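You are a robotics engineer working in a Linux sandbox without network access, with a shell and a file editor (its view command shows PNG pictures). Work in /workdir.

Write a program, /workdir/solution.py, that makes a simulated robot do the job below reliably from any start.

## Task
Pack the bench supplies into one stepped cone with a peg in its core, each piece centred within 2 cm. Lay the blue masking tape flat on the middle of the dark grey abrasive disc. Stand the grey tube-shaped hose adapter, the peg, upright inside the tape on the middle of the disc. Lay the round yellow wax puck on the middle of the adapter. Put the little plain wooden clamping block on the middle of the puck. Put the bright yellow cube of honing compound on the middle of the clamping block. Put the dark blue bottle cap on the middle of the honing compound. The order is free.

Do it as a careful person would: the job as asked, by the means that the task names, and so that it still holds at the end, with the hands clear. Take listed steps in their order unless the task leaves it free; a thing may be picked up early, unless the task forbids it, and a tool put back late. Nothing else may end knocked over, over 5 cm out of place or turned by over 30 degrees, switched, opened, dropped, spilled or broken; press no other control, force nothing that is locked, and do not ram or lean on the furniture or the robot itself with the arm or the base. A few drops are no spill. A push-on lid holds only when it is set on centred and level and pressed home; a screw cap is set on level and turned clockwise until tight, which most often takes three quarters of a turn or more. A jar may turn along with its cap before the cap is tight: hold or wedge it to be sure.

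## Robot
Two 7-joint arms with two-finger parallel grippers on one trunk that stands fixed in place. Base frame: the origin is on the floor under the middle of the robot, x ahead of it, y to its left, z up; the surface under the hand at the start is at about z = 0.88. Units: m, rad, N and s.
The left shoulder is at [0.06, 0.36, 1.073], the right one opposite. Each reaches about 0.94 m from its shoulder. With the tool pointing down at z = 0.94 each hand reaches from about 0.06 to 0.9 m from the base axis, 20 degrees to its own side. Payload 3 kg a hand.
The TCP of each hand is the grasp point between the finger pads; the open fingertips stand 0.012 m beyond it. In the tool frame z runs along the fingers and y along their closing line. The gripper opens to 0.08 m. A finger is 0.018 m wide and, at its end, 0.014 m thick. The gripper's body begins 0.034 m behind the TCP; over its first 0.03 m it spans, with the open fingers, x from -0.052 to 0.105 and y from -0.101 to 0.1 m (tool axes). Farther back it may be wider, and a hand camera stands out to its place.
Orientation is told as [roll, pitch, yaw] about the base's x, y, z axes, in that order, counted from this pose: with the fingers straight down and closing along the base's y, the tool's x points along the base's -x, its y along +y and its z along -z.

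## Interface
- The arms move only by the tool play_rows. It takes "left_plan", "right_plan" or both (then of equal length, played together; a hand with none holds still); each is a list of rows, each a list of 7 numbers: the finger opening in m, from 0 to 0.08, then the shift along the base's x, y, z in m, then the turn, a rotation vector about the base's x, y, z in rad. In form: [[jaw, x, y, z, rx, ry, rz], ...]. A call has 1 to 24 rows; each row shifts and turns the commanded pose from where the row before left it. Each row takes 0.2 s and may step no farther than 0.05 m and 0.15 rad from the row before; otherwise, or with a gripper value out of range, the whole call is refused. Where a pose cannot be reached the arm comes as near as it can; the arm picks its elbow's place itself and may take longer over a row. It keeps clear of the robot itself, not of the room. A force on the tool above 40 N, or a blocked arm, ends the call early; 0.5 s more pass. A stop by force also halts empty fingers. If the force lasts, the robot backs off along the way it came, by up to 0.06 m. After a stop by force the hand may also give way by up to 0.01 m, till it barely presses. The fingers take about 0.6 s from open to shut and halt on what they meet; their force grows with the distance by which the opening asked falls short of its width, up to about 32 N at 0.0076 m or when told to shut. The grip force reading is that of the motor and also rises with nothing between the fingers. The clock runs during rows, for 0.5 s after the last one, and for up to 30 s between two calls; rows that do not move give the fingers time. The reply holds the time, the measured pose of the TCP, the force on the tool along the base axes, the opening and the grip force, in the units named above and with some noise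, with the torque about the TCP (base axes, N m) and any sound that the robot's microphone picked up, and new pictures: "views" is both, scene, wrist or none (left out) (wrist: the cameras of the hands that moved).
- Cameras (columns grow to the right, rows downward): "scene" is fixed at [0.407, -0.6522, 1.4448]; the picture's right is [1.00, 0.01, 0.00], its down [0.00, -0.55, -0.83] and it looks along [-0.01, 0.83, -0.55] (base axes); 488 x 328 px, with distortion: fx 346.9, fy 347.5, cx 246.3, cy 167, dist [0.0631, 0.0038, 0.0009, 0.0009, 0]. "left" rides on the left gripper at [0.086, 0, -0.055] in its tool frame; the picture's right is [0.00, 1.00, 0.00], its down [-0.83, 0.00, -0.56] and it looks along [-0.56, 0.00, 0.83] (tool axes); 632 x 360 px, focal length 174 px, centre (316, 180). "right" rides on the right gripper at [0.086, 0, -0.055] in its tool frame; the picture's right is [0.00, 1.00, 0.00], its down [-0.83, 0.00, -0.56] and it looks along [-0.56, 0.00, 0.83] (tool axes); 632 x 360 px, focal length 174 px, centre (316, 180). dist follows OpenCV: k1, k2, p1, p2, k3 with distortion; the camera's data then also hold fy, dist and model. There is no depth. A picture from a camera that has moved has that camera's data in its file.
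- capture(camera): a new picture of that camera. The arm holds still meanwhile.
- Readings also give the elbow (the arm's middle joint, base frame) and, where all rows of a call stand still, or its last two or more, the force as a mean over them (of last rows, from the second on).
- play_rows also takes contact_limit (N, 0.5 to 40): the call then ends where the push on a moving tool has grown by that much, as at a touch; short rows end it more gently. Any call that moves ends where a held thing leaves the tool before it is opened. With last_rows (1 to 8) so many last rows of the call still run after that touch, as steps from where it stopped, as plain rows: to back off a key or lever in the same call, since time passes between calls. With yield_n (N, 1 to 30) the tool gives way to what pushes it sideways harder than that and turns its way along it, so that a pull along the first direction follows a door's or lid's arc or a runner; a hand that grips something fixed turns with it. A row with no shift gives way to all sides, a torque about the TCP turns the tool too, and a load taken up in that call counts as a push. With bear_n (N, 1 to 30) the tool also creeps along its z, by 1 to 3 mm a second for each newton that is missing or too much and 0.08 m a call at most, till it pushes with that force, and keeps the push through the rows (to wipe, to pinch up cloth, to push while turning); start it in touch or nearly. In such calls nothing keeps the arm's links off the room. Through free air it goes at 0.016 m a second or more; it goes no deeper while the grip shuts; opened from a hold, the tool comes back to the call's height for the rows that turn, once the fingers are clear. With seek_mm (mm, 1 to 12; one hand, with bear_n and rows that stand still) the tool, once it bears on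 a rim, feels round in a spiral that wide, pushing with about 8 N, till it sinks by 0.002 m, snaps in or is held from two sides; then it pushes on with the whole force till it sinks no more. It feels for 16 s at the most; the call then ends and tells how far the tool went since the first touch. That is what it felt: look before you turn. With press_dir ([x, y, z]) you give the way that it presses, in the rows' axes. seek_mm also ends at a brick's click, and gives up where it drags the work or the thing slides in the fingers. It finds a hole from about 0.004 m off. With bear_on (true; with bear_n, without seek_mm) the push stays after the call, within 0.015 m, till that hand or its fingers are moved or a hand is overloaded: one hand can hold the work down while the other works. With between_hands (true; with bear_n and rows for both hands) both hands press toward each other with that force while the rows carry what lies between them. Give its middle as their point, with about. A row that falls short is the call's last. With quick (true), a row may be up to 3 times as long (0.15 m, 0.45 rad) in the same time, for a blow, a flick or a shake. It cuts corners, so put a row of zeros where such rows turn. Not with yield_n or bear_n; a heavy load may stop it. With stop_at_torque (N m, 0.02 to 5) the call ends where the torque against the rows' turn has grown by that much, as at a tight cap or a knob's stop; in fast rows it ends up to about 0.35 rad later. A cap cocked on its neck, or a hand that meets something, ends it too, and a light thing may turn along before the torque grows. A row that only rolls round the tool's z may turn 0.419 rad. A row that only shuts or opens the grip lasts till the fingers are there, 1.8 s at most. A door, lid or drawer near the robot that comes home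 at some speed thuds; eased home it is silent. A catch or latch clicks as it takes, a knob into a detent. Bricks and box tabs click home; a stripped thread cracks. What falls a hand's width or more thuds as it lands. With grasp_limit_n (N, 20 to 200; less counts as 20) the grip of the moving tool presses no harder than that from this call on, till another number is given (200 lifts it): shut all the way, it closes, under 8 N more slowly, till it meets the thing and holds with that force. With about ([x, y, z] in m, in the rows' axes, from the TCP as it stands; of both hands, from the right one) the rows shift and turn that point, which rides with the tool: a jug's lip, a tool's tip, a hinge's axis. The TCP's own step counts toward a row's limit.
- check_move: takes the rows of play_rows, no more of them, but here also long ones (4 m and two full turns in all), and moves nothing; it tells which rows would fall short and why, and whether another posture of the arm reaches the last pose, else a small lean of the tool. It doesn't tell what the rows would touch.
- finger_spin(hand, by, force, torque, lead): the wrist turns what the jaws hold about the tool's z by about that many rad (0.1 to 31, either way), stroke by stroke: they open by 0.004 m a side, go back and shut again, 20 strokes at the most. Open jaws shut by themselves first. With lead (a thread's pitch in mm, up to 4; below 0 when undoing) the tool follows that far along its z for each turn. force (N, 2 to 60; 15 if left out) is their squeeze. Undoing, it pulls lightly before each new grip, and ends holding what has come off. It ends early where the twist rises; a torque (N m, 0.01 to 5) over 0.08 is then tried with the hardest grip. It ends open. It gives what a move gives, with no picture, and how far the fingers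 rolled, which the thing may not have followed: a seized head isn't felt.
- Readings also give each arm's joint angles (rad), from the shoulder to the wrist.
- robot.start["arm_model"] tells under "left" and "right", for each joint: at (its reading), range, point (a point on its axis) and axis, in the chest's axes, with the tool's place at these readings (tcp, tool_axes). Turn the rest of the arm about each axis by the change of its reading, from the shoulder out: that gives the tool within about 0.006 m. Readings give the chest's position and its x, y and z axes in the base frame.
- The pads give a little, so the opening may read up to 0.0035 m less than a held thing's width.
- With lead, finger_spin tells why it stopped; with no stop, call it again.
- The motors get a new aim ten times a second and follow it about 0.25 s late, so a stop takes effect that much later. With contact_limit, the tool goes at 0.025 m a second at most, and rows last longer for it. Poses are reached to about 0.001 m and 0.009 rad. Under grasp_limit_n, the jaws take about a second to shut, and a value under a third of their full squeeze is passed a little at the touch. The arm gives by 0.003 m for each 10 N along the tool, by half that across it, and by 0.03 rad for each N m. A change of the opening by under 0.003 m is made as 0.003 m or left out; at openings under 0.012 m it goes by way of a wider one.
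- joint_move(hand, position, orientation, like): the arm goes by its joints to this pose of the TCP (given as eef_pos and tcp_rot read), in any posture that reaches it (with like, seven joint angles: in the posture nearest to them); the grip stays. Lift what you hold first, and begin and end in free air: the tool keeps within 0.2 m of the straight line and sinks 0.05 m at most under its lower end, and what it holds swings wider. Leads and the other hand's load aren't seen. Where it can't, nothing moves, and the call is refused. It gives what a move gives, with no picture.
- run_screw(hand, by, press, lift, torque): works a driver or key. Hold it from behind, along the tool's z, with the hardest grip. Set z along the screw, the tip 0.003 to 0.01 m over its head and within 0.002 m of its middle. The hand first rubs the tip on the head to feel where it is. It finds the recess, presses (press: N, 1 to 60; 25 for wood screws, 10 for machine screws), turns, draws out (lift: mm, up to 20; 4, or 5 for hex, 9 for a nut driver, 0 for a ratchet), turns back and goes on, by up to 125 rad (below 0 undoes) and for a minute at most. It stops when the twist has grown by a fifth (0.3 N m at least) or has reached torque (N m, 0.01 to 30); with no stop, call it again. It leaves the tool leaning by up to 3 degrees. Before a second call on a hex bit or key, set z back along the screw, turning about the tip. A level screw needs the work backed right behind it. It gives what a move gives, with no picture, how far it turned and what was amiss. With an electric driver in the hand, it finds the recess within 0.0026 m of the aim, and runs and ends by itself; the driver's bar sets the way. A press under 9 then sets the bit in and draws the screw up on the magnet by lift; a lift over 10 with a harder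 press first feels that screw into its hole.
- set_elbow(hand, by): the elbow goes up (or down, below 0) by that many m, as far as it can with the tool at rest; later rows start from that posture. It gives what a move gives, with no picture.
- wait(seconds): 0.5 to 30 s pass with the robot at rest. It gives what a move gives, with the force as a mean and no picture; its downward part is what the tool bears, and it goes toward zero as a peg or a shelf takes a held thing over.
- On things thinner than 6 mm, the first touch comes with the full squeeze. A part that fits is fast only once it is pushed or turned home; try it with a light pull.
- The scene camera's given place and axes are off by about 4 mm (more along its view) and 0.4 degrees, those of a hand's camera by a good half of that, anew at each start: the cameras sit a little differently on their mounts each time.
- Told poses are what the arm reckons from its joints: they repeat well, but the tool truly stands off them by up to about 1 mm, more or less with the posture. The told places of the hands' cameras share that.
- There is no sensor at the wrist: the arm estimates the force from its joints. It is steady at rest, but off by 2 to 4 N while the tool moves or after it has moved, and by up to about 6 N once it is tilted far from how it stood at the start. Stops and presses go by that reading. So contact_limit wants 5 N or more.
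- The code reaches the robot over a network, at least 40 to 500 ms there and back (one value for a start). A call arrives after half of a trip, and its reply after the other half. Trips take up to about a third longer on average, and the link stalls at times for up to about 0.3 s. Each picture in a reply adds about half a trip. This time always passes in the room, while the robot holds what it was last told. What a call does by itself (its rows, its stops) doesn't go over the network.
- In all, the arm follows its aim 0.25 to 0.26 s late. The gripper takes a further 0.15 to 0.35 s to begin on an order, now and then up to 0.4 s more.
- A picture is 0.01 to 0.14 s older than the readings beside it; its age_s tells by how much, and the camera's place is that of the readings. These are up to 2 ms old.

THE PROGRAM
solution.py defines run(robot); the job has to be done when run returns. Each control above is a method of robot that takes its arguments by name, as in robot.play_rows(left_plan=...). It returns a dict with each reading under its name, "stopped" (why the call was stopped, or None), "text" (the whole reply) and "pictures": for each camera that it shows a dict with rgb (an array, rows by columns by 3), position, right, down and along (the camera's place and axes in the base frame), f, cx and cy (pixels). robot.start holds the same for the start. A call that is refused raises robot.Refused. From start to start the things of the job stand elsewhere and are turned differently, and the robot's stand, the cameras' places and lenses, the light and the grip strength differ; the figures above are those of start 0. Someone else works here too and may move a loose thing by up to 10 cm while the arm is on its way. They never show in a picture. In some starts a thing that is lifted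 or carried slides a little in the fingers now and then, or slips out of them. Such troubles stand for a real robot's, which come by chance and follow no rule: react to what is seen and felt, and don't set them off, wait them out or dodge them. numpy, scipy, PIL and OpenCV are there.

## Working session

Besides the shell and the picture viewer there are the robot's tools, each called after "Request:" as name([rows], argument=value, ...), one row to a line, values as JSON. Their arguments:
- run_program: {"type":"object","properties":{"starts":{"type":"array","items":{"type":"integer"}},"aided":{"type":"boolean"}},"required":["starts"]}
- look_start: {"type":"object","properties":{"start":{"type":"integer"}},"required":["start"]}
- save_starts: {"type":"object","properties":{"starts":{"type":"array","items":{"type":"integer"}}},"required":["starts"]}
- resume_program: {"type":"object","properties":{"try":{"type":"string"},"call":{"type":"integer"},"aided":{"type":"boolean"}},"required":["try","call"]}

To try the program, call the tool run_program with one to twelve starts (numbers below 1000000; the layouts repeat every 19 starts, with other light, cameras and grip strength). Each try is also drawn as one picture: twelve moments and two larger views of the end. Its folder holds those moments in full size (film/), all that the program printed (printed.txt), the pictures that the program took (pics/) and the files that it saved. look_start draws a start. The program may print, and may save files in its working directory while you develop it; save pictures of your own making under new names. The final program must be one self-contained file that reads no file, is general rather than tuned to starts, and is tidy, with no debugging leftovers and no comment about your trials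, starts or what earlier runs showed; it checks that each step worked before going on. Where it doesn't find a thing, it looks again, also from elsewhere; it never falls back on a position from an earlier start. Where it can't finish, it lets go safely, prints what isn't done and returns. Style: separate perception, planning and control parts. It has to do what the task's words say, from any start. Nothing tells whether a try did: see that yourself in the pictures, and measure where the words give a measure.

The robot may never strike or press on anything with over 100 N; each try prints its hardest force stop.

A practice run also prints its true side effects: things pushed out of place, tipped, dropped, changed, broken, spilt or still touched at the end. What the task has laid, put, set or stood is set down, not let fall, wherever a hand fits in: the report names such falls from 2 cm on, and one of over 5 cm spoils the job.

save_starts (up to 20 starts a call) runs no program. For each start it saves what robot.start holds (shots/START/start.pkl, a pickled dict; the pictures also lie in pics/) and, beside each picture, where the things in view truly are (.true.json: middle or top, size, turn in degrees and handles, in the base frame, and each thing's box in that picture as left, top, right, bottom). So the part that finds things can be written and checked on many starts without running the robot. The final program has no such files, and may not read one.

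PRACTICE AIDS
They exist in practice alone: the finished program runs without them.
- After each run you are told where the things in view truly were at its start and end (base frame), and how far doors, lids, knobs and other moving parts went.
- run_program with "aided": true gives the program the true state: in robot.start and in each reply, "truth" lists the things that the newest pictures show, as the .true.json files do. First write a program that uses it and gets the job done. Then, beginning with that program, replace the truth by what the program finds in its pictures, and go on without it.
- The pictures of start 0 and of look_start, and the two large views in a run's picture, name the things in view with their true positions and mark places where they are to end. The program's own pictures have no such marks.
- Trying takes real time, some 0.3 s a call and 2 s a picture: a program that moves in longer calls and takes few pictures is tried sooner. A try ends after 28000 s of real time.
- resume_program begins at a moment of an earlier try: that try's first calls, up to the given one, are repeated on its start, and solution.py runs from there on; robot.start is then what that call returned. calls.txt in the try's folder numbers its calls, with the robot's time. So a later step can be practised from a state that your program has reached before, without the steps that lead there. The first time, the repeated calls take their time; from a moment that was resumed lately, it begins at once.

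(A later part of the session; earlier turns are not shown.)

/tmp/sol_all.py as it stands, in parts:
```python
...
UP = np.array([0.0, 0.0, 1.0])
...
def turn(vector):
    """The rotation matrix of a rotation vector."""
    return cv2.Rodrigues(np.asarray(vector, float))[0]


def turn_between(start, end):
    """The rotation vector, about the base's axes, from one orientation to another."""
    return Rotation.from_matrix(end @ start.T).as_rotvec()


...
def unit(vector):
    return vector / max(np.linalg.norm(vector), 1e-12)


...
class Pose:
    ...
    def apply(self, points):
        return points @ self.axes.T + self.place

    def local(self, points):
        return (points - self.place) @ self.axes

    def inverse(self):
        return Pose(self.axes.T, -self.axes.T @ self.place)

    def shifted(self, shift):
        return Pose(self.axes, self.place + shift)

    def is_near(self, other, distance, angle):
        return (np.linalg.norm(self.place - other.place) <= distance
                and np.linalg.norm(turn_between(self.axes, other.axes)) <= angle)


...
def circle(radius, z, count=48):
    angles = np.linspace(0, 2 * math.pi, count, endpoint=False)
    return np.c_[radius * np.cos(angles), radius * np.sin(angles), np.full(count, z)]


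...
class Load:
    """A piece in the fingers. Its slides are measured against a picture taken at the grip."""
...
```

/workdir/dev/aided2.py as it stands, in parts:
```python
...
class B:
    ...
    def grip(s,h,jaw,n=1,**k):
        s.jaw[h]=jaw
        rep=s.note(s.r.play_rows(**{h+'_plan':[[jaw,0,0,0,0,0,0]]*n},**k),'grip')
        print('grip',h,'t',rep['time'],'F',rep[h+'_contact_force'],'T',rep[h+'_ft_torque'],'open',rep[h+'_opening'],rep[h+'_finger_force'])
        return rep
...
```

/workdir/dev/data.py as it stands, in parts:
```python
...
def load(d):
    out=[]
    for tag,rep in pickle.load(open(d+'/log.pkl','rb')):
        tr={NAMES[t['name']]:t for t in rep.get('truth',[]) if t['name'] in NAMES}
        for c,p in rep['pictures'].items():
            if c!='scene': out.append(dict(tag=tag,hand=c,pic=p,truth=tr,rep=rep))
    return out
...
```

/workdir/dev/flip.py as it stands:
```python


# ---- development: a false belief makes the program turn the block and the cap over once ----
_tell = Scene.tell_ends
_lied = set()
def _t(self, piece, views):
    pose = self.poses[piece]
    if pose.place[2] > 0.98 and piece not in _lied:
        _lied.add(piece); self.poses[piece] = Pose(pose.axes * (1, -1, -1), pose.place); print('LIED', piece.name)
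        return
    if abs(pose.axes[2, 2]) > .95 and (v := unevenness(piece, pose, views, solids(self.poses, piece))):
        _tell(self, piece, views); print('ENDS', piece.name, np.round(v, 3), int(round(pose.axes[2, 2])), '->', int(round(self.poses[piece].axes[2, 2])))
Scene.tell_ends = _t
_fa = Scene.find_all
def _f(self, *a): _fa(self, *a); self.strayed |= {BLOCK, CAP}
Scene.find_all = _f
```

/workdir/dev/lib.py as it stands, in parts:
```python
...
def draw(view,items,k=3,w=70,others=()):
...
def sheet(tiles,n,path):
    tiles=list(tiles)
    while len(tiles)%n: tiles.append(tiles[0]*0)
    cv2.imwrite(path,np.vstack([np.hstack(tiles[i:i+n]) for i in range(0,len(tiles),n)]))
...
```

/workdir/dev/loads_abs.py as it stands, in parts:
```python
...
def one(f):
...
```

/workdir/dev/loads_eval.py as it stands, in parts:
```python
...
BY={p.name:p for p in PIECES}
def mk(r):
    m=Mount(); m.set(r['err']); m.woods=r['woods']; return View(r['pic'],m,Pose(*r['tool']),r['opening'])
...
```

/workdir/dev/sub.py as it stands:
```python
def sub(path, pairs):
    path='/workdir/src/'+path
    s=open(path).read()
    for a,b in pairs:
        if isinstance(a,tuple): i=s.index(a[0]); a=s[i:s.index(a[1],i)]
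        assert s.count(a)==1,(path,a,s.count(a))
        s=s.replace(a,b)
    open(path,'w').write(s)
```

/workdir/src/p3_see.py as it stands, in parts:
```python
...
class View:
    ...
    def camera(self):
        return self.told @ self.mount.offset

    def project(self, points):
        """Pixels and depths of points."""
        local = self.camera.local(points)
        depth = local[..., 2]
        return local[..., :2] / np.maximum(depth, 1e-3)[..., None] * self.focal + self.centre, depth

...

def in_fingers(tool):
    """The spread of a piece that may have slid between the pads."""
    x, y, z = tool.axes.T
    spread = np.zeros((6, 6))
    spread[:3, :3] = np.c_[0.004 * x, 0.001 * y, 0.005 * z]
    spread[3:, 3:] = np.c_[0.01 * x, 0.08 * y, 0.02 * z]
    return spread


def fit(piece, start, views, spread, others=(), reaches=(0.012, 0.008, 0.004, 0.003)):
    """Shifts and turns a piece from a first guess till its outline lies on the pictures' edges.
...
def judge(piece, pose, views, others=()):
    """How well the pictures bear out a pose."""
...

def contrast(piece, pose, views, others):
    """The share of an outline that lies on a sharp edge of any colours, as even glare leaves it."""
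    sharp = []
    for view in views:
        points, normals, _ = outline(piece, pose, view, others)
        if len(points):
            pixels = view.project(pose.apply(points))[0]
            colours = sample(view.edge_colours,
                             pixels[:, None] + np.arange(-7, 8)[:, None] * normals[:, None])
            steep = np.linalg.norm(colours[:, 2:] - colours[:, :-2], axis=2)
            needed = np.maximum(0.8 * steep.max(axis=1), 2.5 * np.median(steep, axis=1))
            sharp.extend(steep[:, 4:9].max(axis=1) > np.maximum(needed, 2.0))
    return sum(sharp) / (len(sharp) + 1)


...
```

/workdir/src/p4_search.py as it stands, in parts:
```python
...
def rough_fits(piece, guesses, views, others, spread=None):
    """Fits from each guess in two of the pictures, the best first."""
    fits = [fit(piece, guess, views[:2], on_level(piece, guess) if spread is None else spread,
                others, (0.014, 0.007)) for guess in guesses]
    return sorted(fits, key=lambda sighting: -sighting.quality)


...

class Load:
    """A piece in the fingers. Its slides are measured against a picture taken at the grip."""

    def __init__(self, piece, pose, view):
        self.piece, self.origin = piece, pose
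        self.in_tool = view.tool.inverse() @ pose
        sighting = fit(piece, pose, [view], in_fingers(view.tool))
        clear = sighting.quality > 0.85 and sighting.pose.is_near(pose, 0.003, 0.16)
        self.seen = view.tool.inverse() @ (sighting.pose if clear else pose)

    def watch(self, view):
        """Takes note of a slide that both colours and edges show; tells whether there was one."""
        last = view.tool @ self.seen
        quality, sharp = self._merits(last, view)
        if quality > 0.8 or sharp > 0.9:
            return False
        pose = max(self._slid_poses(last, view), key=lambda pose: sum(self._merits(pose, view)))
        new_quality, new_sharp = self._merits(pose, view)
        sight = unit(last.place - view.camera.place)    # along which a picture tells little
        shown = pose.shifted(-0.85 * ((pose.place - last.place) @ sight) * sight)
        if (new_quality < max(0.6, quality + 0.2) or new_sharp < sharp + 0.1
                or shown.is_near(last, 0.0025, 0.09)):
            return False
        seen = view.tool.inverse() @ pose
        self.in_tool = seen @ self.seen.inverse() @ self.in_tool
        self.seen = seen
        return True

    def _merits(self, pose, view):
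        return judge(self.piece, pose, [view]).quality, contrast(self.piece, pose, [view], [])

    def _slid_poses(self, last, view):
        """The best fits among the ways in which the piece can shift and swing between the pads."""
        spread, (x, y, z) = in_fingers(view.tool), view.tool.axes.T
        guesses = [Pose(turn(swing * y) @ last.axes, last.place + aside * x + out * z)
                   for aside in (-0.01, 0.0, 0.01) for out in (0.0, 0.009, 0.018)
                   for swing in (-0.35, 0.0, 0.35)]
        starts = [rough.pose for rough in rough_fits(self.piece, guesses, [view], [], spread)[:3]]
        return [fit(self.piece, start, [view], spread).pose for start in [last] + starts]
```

View /workdir/dev/z.png

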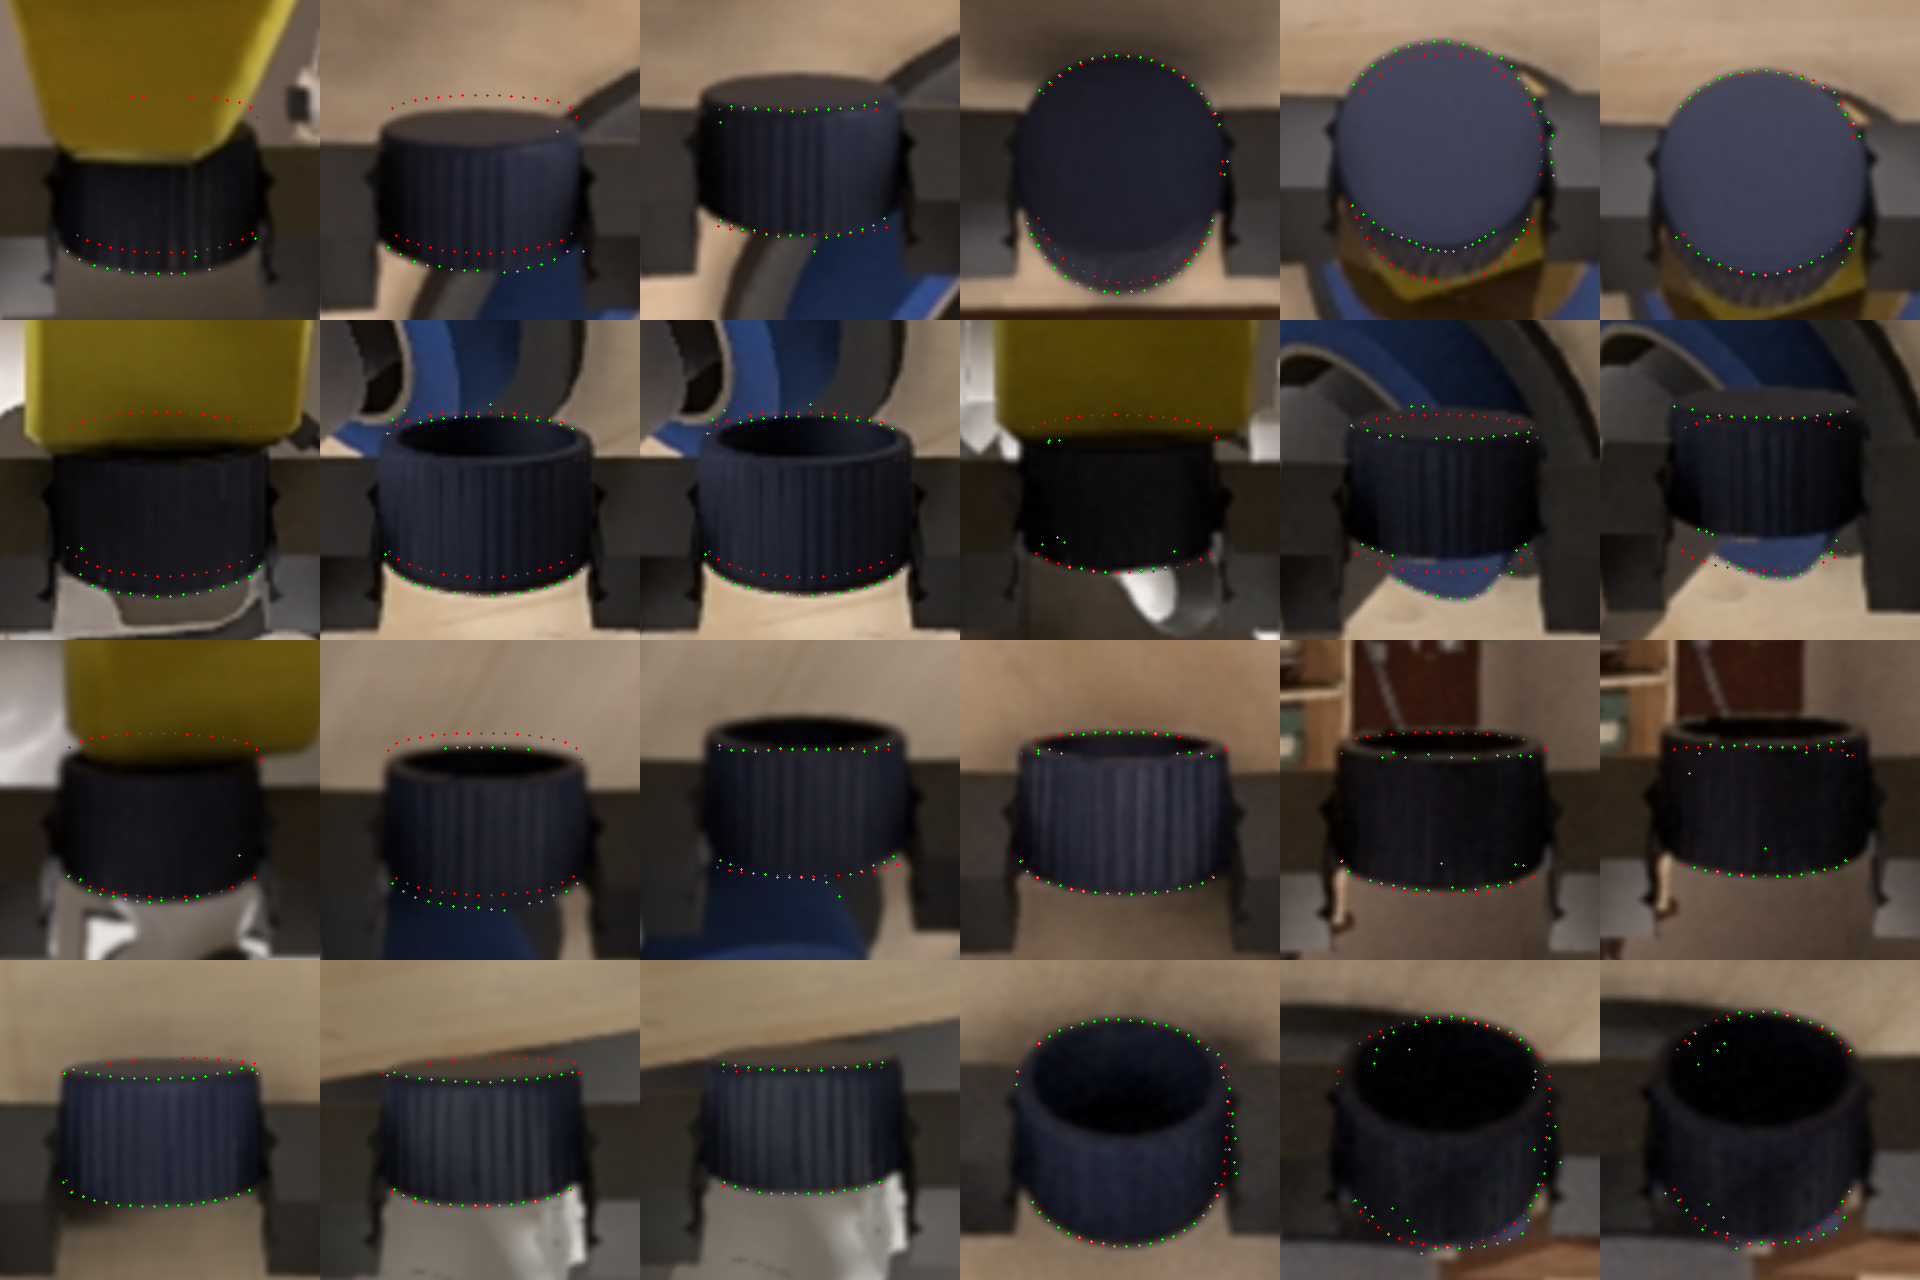

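```bash
cd /workdir && cp -r src /tmp/src_v2 && python3 - <<'EOF'
s=open('/workdir/src/p4_search.py').read()
i=s.index('class Load:')
s=s[:i]+'''class Load:
    """A piece in the fingers. Its slides are measured against a picture taken at the grip."""

    def __init__(self, piece, pose, view):
        self.piece, self.origin = piece, pose
        self.in_tool = view.tool.inverse() @ pose
        self.last_pull = pull_angle(view.tool)
        sighting = fit(piece, pose, [view], in_fingers(view.tool, 0.0, 0.004))
        clear = sighting.quality > 0.85 and sighting.pose.is_near(pose, 0.003, 0.16)
        self.seen = view.tool.inverse() @ (sighting.pose if clear else pose)

    def watch(self, view):
        """Takes note of a slide that both colours and edges show; tells whether there was one."""
        last, pulls = view.tool @ self.seen, (self.last_pull, pull_angle(view.tool))
        self.last_pull = pulls[1]
        quality, sharp = self._merits(last, view)
        if quality > 0.8 or sharp > 0.9:
            return False
        pose = max((pose for pull in np.linspace(*pulls, 1 + round(np.ptp(pulls) / 0.4))
                    for pose in self._slid_poses(last, view, pull)),
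                   key=lambda pose: sum(self._merits(pose, view)))
        new_quality, new_sharp = self._merits(pose, view)
        moved = np.abs(extents(self.piece, pose, view) - extents(self.piece, last, view)).max()
        if new_quality < max(0.6, quality + 0.2) or new_sharp < sharp + 0.1 or moved < 0.04:
            return False
        seen = view.tool.inverse() @ pose
        self.in_tool = seen @ self.seen.inverse() @ self.in_tool
        self.seen = seen
        return True

    def _merits(self, pose, view):
        return judge(self.piece, pose, [view]).quality, contrast(self.piece, pose, [view], [])

    def _slid_poses(self, last, view, pull):
        """The best fits as the piece swings, and slides the way that its weight pulls it."""
        spread, y = in_fingers(view.tool, pull, 0.0007), view.tool.axes[:, 1]
        down = turn(pull * y) @ view.tool.axes[:, 2]
        guesses = [Pose(turn(swing * y) @ last.axes, last.place + slide * down)
                   for slide in (0.0, 0.007, 0.014, 0.021) for swing in (-0.35, 0.0, 0.35)]
        starts = [rough.pose for rough in rough_fits(self.piece, guesses, [view], [], spread)[:2]]
        return [fit(self.piece, start, [view], spread).pose for start in [last] + starts]
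'''
open('/workdir/src/p4_search.py','w').write(s)
import sys; sys.path.insert(0,'/workdir/dev')
from sub import sub
sub('p3_see.py',[('''def in_fingers(tool):
    """The spread of a piece that may have slid between the pads."""
    x, y, z = tool.axes.T
    spread = np.zeros((6, 6))
    spread[:3, :3] = np.c_[0.004 * x, 0.001 * y, 0.005 * z]
''','''def pull_angle(tool):
    """How far round the closing line, from the fingers' direction, a weight pulls."""
    x, _, z = -UP @ tool.axes
    return math.atan2(x, z)


def in_fingers(tool, pull, across):
    """The spread of a piece that may have slid between the pads, along a pull and across it."""
    x, y, z = (tool.axes @ turn([0.0, pull, 0.0])).T
    spread = np.zeros((6, 6))
    spread[:3, :3] = np.c_[across * x, 0.001 * y, 0.005 * z]
'''),
('''def contrast(piece, pose, views, others):''','''def extents(piece, pose, view):
    """How far a piece reaches in a picture toward each of some sides, in focal lengths."""
    pixels = view.project(pose.apply(piece.corners))[0]
    return (pixels / view.focal @ circle(1.0, 0.0, 12)[:, :2].T).max(axis=0)


def contrast(piece, pose, views, others):''')])
EOF
time python3 dev/loads_abs.py > /tmp/after.txt; cat /tmp/after.txt
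```

```text
012-30 112 tape SLID q0 1.00 old 0.09/0.21 new 1.00/0.98 err [  0   1 -11] -> [0 0 1]
012-30 133 adapter SLID q0 0.63 old 0.60/0.64 new 0.97/0.91 err [ 2  2 -7] -> [2 0 0]
012-30 139 adapter -    q0 0.63 old 0.03/0.28 new 0.03/0.28 err [ 4 -2  1] -> [ 4 -2  1]
012-30 184 adapter SLID q0 0.99 old 0.71/0.74 new 0.97/0.88 err [  3   0 -12] -> [1 0 0]
012-30 205 puck SLID q0 0.99 old 0.42/0.24 new 0.96/0.55 err [-4 -1 -5] -> [-4 -1 -2]
012-30 207 puck SLID q0 0.99 old 0.14/0.23 new 0.99/0.75 err [-8 -1 -6] -> [-4  0  0]
012-31 88 adapter SLID q0 0.62 old 0.60/0.60 new 0.96/0.94 err [ 0 -1 -5] -> [ 2  0 -1]
012-31 313 adapter -    q0 0.86 old 0.84/0.70 new 0.84/0.70 err [ 1 -1 -7] -> [ 1 -1 -7]
012-31 319 adapter SLID q0 0.86 old 0.62/0.24 new 1.00/0.57 err [ 1  0 -7] -> [ 0  0 -4]
U 013-114 102 block SLID q0 0.98 old 0.65/0.76 new 0.90/0.88 est [ 1 -1 -2]
U 013-116 45 tape SLID q0 1.00 old 0.08/0.22 new 1.00/0.98 est [ 0  0 13]
U 013-116 127 block SLID q0 0.97 old 0.23/0.25 new 1.00/0.97 est [-1  0 13]
U 013-116 129 block SLID q0 0.97 old 0.23/0.25 new 1.00/0.91 est [-2  0 23]
U 013-118 127 compound -    q0 1.00 old 0.41/0.41 new 0.41/0.41 est [0 0 0]
U 013-118 129 compound -    q0 1.00 old 0.41/0.34 new 0.41/0.34 est [0 0 0]
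U 013-118 131 compound SLID q0 1.00 old 0.38/0.46 new 1.00/0.99 est [2 0 5]
U 015-120 127 compound SLID q0 1.00 old 0.07/0.18 new 1.00/0.99 est [ 0  0 20]
U 015-122 167 compound -    q0 0.99 old 0.11/0.25 new 0.11/0.25 est [0 0 0]
U 015-122 169 compound -    q0 0.99 old 0.10/0.25 new 0.10/0.25 est [0 0 0]
U 015-122 171 compound -    q0 0.99 old 0.11/0.20 new 0.11/0.20 est [0 0 0]
U 015-124 65 adapter SLID q0 0.99 old 0.41/0.44 new 0.95/0.90 est [ 1  0 11]
U 015-124 67 adapter SLID q0 0.99 old 0.29/0.37 new 0.98/0.78 est [ 3  0 23]
017-41 87 puck SLID q0 1.00 old 0.20/0.25 new 1.00/0.96 err [ -2  -1 -13] -> [-1  0  0]
017-41 153 block SLID q0 0.95 old 0.05/0.14 new 0.88/0.79 err [ 11   0 -19] -> [-2 -1 -1]
017-46 136 block SLID q0 0.75 old 0.66/0.69 new 0.88/0.80 err [ 3 -3 -2] -> [ 1 -2 -2]
017-46 477 compound -    q0 0.96 old 0.71/0.54 new 0.71/0.54 err [3 4 0] -> [3 4 0]
017-46 999 tape SLID q0 1.00 old 0.17/0.33 new 1.00/0.99 err [ 2  2 -8] -> [1 2 0]
018-43 353 cap SLID q0 0.02 old 0.00/0.03 new 0.88/0.65 err [0 1 3] -> [-4  1  0]
018-43 359 cap -    q0 0.02 old 0.91/0.87 new 0.91/0.87 err [-5  1  0] -> [-5  1  0]
018-43 380 cap SLID q0 0.74 old 0.27/0.36 new 0.92/0.63 err [-5  0  2] -> [-5  0  6]
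018-46 278 cap -    q0 0.00 old 0.49/0.34 new 0.49/0.34 err [-3  1  6] -> [-3  1  6]
018-53 65 adapter SLID q0 0.91 old 0.36/0.43 new 1.00/0.85 err [  0   1 -12] -> [2 1 0]
020-61 63 adapter SLID q0 1.00 old 0.43/0.51 new 0.92/0.84 err [  1   0 -12] -> [ 2  0 -1]
020-61 268 compound -    q0 0.97 old 0.52/0.57 new 0.52/0.57 err [ 4 -1 -4] -> [ 4 -1 -4]
020-61 420 compound SLID q0 0.97 old 0.20/0.25 new 0.96/0.70 err [ 11  -1 -12] -> [-2  0  2]
807 [(0.002, 187, 201), (0.003, 66, 86), (0.004, 34, 56), (0.006, 16, 39), (0.01, 0, 20)]
real	1m7.738s
user	2m5.634s
sys	0m1.858s
```

```bash
cd /workdir && cat > /tmp/v.py <<'EOF'
import sys; sys.path.insert(0,'/workdir/dev')
from loads_eval import *
tiles=[]
for L in pickle.load(open(f'/tmp/loads_015_start122.pkl','rb')):
    calls=[r['call'] for r in L['views']]
    if 167 in calls:
        p=BY[L['piece']]; V=[mk(r) for r in L['views']]; ld=Load(p,Pose(*L['pose']),V[0]); first=ld.seen; print(calls)
        for v in V[:3]:
            tiles.append(draw(v,[(p,v.tool@first)],k=4,w=60))
        v=V[calls.index(167)]; last=v.tool@first
        for pull in (0,.5,.9):
          c=ld._slid_poses(last,v,pull); b=max(c,key=lambda q:sum(ld._merits(q,v))); print(pull,np.round(v.tool.local(b.place)*1e3),np.round(np.degrees(turn_between(last.axes,b.axes)@v.tool.axes)),ld._merits(b,v))
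          tiles.append(draw(v,[(p,b)],k=4,w=60))
sheet(tiles,3,'dev/z.png')
EOF
python3 /tmp/v.py; grep -n "#16[0-9]\|#17[0-9]\|has slid" runs/015_start122/printed.txt | cut -c1-170 | head -16
```

```text
[165, 167, 169, 171]
0 [ 1. -2. 21.] [-0.  1. -1.] (np.float64(0.46627216442684666), np.float64(0.46153846153846156))
0.5 [12.  1. 14.] [0. 2. 0.] (np.float64(0.9920960430948855), np.float64(0.9855072463768116))
0.9 [14.  1. 12.] [ 0.  7. -0.] (np.float64(0.9751912994373032), np.float64(0.9855072463768116))
173:   #161 t297.7 follow<reach_round<take r n6 [0.4337, -0.2905, 0.9359] [0.002, 0.004, 1.941] F [-0.4, 1.3, 1.4] o 0.0538  
175:   #163 t300.9 follow<reach_round<take r n10 [0.4338, -0.2899, 0.8938] [-0.002, -0.003, 1.943] F [-1.3, 2.7, 1.2] o 0.0538  
176:   #164 t302.8 set_jaw<take<transfer r n1 [0.4338, -0.2899, 0.894] [-0.002, -0.003, 1.943] F [-1.3, 2.9, 1.3] o 0.0358  
178:   #166 t305.7 follow<carry<deliver r n8 [0.4332, -0.1569, 0.9058] [0.004, 0.0, 1.463] F [0.0, 1.2, 1.4] o 0.0354  
179:The honing compound has slid in the fingers.
180:   #168 t308.5 follow<carry<deliver r n7 [0.4438, -0.1007, 1.0141] [-0.016, -0.03, 1.271] F [-0.7, 1.5, 1.3] o 0.0354  
181:   #170 t311.5 follow<carry<deliver r n8 [0.3875, -0.0174, 1.0739] [0.005, -0.103, 0.913] F [-1.0, 1.0, 1.0] o 0.0354  
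186:   #172 t313.8 follow<lower<deliver r n5 [0.3882, -0.0173, 1.0577] [-0.004, -0.101, 0.904] F [-0.9, 3.4, 1.1] o 0.0354  
187:   #173 t315.9 follow<lower<deliver r n17 [0.3883, -0.0171, 1.056] [-0.004, -0.1, 0.904] F [-0.8, 3.4, 1.8] o 0.0354 stopped in row 6 (right hand): the force on the t
188:   #174 t317.1 set_jaw<withdraw<deliver r n1 [0.3883, -0.0171, 1.0559] [-0.004, -0.1, 0.904] F [-1.0, 3.1, 0.9] o 0.0454  
189:   #175 t319.1 follow<withdraw<deliver r n6 [0.3862, -0.0203, 1.1167] [-0.004, -0.1, 0.904] F [1.1, 0.8, 0.6] o 0.0454  
190:   #176 t320.3 set_jaw<withdraw<deliver r n1 [0.3862, -0.0203, 1.1169] [-0.004, -0.1, 0.904] F [1.2, 0.9, 0.6] o 0.0544  
196:   #178 check every row is in reach
198:   #179 t324.4 follow<travel<take r n11 [0.5292, -0.3154, 1.0446] [0.003, 0.004, -0.284] F [-0.2, 2.6, 0.6] o 0.0544  
```

View /workdir/dev/z.png

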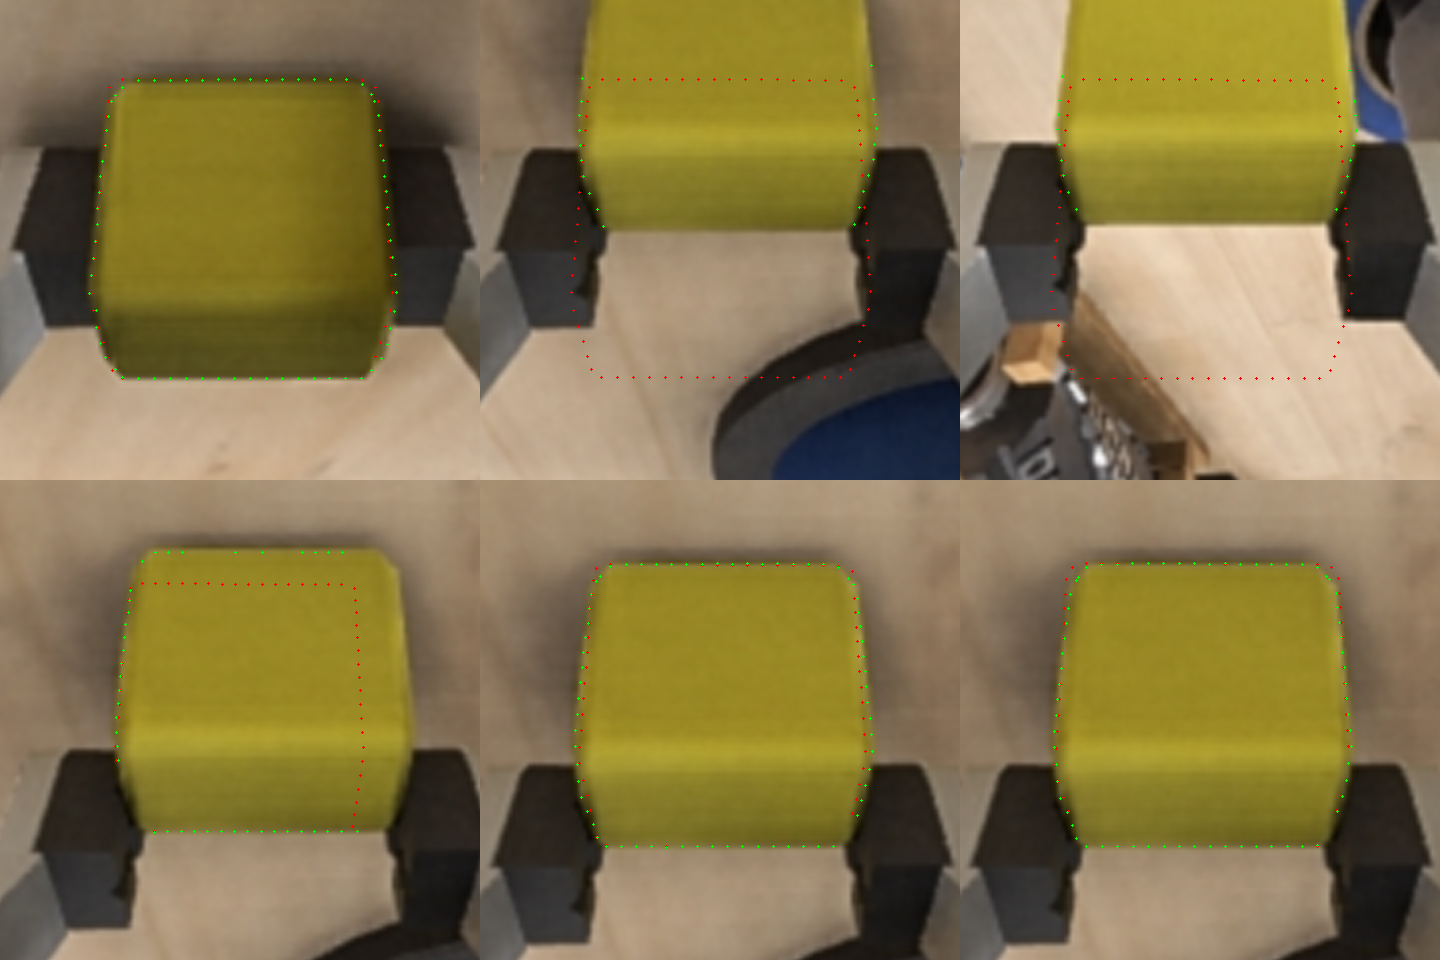

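```bash
cd /workdir && cp -r src /tmp/src_grav && cp /tmp/src_v2/p3_see.py /tmp/src_v2/p4_search.py src/ && python3 - <<'EOF'
import sys; sys.path.insert(0,'/workdir/dev')
from sub import sub
sub('p3_see.py',[('''def contrast(piece, pose, views, others):''','''def extents(piece, pose, view):
    """How far a piece reaches in a picture toward each of some sides, in focal lengths."""
    pixels = view.project(pose.apply(piece.corners))[0]
    return (pixels / view.focal @ circle(1.0, 0.0, 12)[:, :2].T).max(axis=0)


def contrast(piece, pose, views, others):''')])
sub('p4_search.py',[('''        sight = unit(last.place - view.camera.place)    # along which a picture tells little
        shown = pose.shifted(-0.85 * ((pose.place - last.place) @ sight) * sight)
        if (new_quality < max(0.6, quality + 0.2) or new_sharp < sharp + 0.1
                or shown.is_near(last, 0.0025, 0.09)):
''','''        moved = np.abs(extents(self.piece, pose, view) - extents(self.piece, last, view)).max()
        if new_quality < max(0.6, quality + 0.2) or new_sharp < sharp + 0.1 or moved < 0.04:
''')])
EOF
sed -i 's/^        seen = view.tool.inverse() @ pose$/        seen = view.tool.inverse() @ pose; print("moved %.3f %s"%(moved,self.piece.name))/' src/p4_search.py
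time python3 dev/loads_abs.py > /tmp/after2.txt; sed -i 's/; print("moved.*$//' src/p4_search.py; grep -v "^moved" /tmp/after2.txt; grep "^moved" /tmp/after2.txt | sort | awk '{printf "%s %s; ",$2,$NF}'
```

```text
012-30 112 tape SLID q0 1.00 old 0.09/0.21 new 1.00/0.98 err [  0   1 -11] -> [0 0 1]
012-30 133 adapter SLID q0 0.63 old 0.60/0.64 new 0.97/0.93 err [ 2  2 -7] -> [2 0 0]
012-30 139 adapter -    q0 0.63 old 0.03/0.29 new 0.03/0.29 err [ 4 -2  1] -> [ 4 -2  1]
012-30 184 adapter SLID q0 0.99 old 0.71/0.74 new 0.97/0.88 err [  3   0 -12] -> [1 0 0]
012-30 205 puck SLID q0 0.99 old 0.42/0.24 new 0.68/0.82 err [-4 -1 -5] -> [-2 -1 -1]
012-30 207 puck SLID q0 0.99 old 0.16/0.21 new 0.99/0.70 err [-6 -1 -5] -> [-3  0  0]
012-31 88 adapter SLID q0 0.62 old 0.60/0.60 new 0.96/0.92 err [ 0 -1 -5] -> [ 2  0 -1]
012-31 313 adapter -    q0 0.86 old 0.84/0.70 new 0.84/0.70 err [ 1 -1 -7] -> [ 1 -1 -7]
U 013-116 45 tape SLID q0 1.00 old 0.08/0.22 new 1.00/0.98 est [ 0  0 13]
U 013-116 127 block SLID q0 0.97 old 0.23/0.25 new 1.00/0.97 est [-2  0 13]
U 013-116 129 block SLID q0 0.97 old 0.22/0.22 new 1.00/0.91 est [-2  0 23]
U 013-118 127 compound -    q0 1.00 old 0.41/0.41 new 0.41/0.41 est [0 0 0]
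U 013-118 129 compound -    q0 1.00 old 0.41/0.34 new 0.41/0.34 est [0 0 0]
U 013-118 131 compound SLID q0 1.00 old 0.38/0.46 new 1.00/0.99 est [3 0 4]
U 015-120 127 compound SLID q0 1.00 old 0.07/0.18 new 1.00/0.99 est [ 0  0 20]
U 015-122 167 compound SLID q0 0.99 old 0.11/0.25 new 0.98/0.97 est [14  1 12]
U 015-124 65 adapter SLID q0 0.99 old 0.41/0.44 new 0.95/0.89 est [ 1  0 11]
U 015-124 67 adapter SLID q0 0.99 old 0.29/0.33 new 0.97/0.73 est [ 3 -1 23]
017-41 87 puck SLID q0 1.00 old 0.20/0.25 new 1.00/0.96 err [ -2  -1 -13] -> [-1  0  0]
017-41 153 block SLID q0 0.95 old 0.05/0.14 new 0.88/0.72 err [ 11   0 -19] -> [-2 -1  0]
017-46 136 block SLID q0 0.75 old 0.66/0.69 new 0.86/0.83 err [ 3 -3 -2] -> [ 1 -2 -3]
017-46 477 compound -    q0 0.96 old 0.71/0.54 new 0.71/0.54 err [3 4 0] -> [3 4 0]
017-46 999 tape SLID q0 1.00 old 0.17/0.33 new 1.00/0.99 err [ 2  2 -8] -> [1 2 0]
018-43 353 cap SLID q0 0.02 old 0.00/0.03 new 0.90/0.73 err [0 1 3] -> [-6  1  1]
018-43 380 cap SLID q0 0.74 old 0.27/0.36 new 0.94/0.70 err [-5  0  2] -> [-7  0  9]
018-43 439 cap SLID q0 0.08 old 0.24/0.39 new 0.92/0.87 err [-3  1  3] -> [-10   0   3]
018-46 278 cap -    q0 0.00 old 0.49/0.34 new 0.49/0.34 err [-3  1  6] -> [-3  1  6]
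018-53 65 adapter SLID q0 0.91 old 0.36/0.43 new 1.00/0.85 err [  0   1 -12] -> [2 1 0]
020-58 321 cap SLID q0 0.11 old 0.14/0.34 new 0.94/0.66 err [ 1 -1  2] -> [-7 -1  2]
020-58 323 cap SLID q0 0.11 old 0.52/0.69 new 0.86/0.97 err [-8 -1  2] -> [-5 -1  4]
020-61 63 adapter SLID q0 1.00 old 0.43/0.51 new 0.92/0.84 err [  1   0 -12] -> [ 2  0 -1]
020-61 268 compound -    q0 0.97 old 0.52/0.57 new 0.52/0.57 err [ 4 -1 -4] -> [ 4 -1 -4]
020-61 420 compound SLID q0 0.97 old 0.20/0.25 new 0.96/0.70 err [ 11  -1 -12] -> [-2  0  2]
807 [(0.002, 192, 201), (0.003, 68, 86), (0.004, 37, 56), (0.006, 25, 39), (0.01, 6, 20)]
0.052 cap; 0.053 cap; 0.060 compound; 0.061 block; 0.065 cap; 0.065 cap; 0.070 cap; 0.085 compound; 0.086 block; 0.096 puck; 0.097 puck; 0.104 block; 0.104 adapter; 0.122 tape; 0.123 adapter; 0.133 puck; 0.139 block; 0.142 adapter; 0.146 adapter; 0.154 adapter; 0.158 adapter; 0.164 adapter; 0.200 tape; 0.211 compound; 0.217 compound; 0.244 tape; 
real	1m10.212s
user	2m11.521s
sys	0m2.212s
```

```bash
cd /workdir; wc -l src/*.py; grep -n print src/*.py; cat dev/make.sh; ls dev
```

```text
  133 src/p1_model.py
  177 src/p2_pieces.py
  350 src/p3_see.py
  382 src/p4_search.py
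  373 src/p5_plan.py
  440 src/p6_control.py
 1855 total
src/p4_search.py:98:        standing &= Chart.widened(footprint(piece, pose), 0.01) == 0
src/p4_search.py:114:def footprint(piece, pose):
src/p4_search.py:342:                heights = np.maximum(heights, footprint(piece, pose))
src/p5_plan.py:368:        covers = footprint(other, poses[other])
src/p5_plan.py:369:        lying_on = (covers[footprint(piece, poses[piece]) > 0] > 0).sum() > 4 and (
src/p5_plan.py:371:        if lying_on or (covers[footprint(piece, at_goal) > 0] > piece.foot(at_goal)).any():
src/p6_control.py:118:                print(f"Setback: {setback}.")
src/p6_control.py:177:                print(f"The {arm.hand} hand did not get back: {setback}.")
src/p6_control.py:179:            print(f"Not done: {names(undone)}.")
src/p6_control.py:181:            print("The stack is complete.")
src/p6_control.py:198:                print(f"Looking from where the hand is: {setback}.")
src/p6_control.py:212:        print(f"Searching for {names(missing) or 'a way to go on'}.")
src/p6_control.py:281:        print(f"Taking the {piece.name} {'to the stack' if onto_stack else 'to another place'}.")
src/p6_control.py:369:            print(f"Setback: {setback}.")
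src/p6_control.py:380:            print(f"The {move.piece.name} has slid in the fingers.")
src/p6_control.py:439:        print(f"Stopping: {error}.")
#!/bin/bash
cd /workdir; cat src/p[0-9]*.py > solution.py
[ -n "$1" ] && cat dev/wrap.py >> solution.py
[ "$1" = drop ] && cat dev/drop.py >> solution.py && echo "SEED = $2; PROB = $3" >> solution.py
[ "$1" = tumble ] && cat dev/tumble.py >> solution.py
[ "$1" = scen ] && cat dev/scen.py >> solution.py
[ "$1" = flip ] && cat dev/flip.py >> solution.py
python3 -m py_compile solution.py && wc -l solution.py; rm -rf __pycache__
aided2.py
bed.py
ctl.py
data.py
drop.py
faces_data.py
flip.py
lib.py
loads_abs.py
loads_data.py
loads_eval.py
m0.png
m1.png
m2.png
m3.png
m4.png
make.sh
rel.py
rep.py
replay.py
scen.py
seg.sh
solution_v1.py
sub.py
tilts.py
tumble.py
wrap.py
z.png
z1.png
z2.png
```

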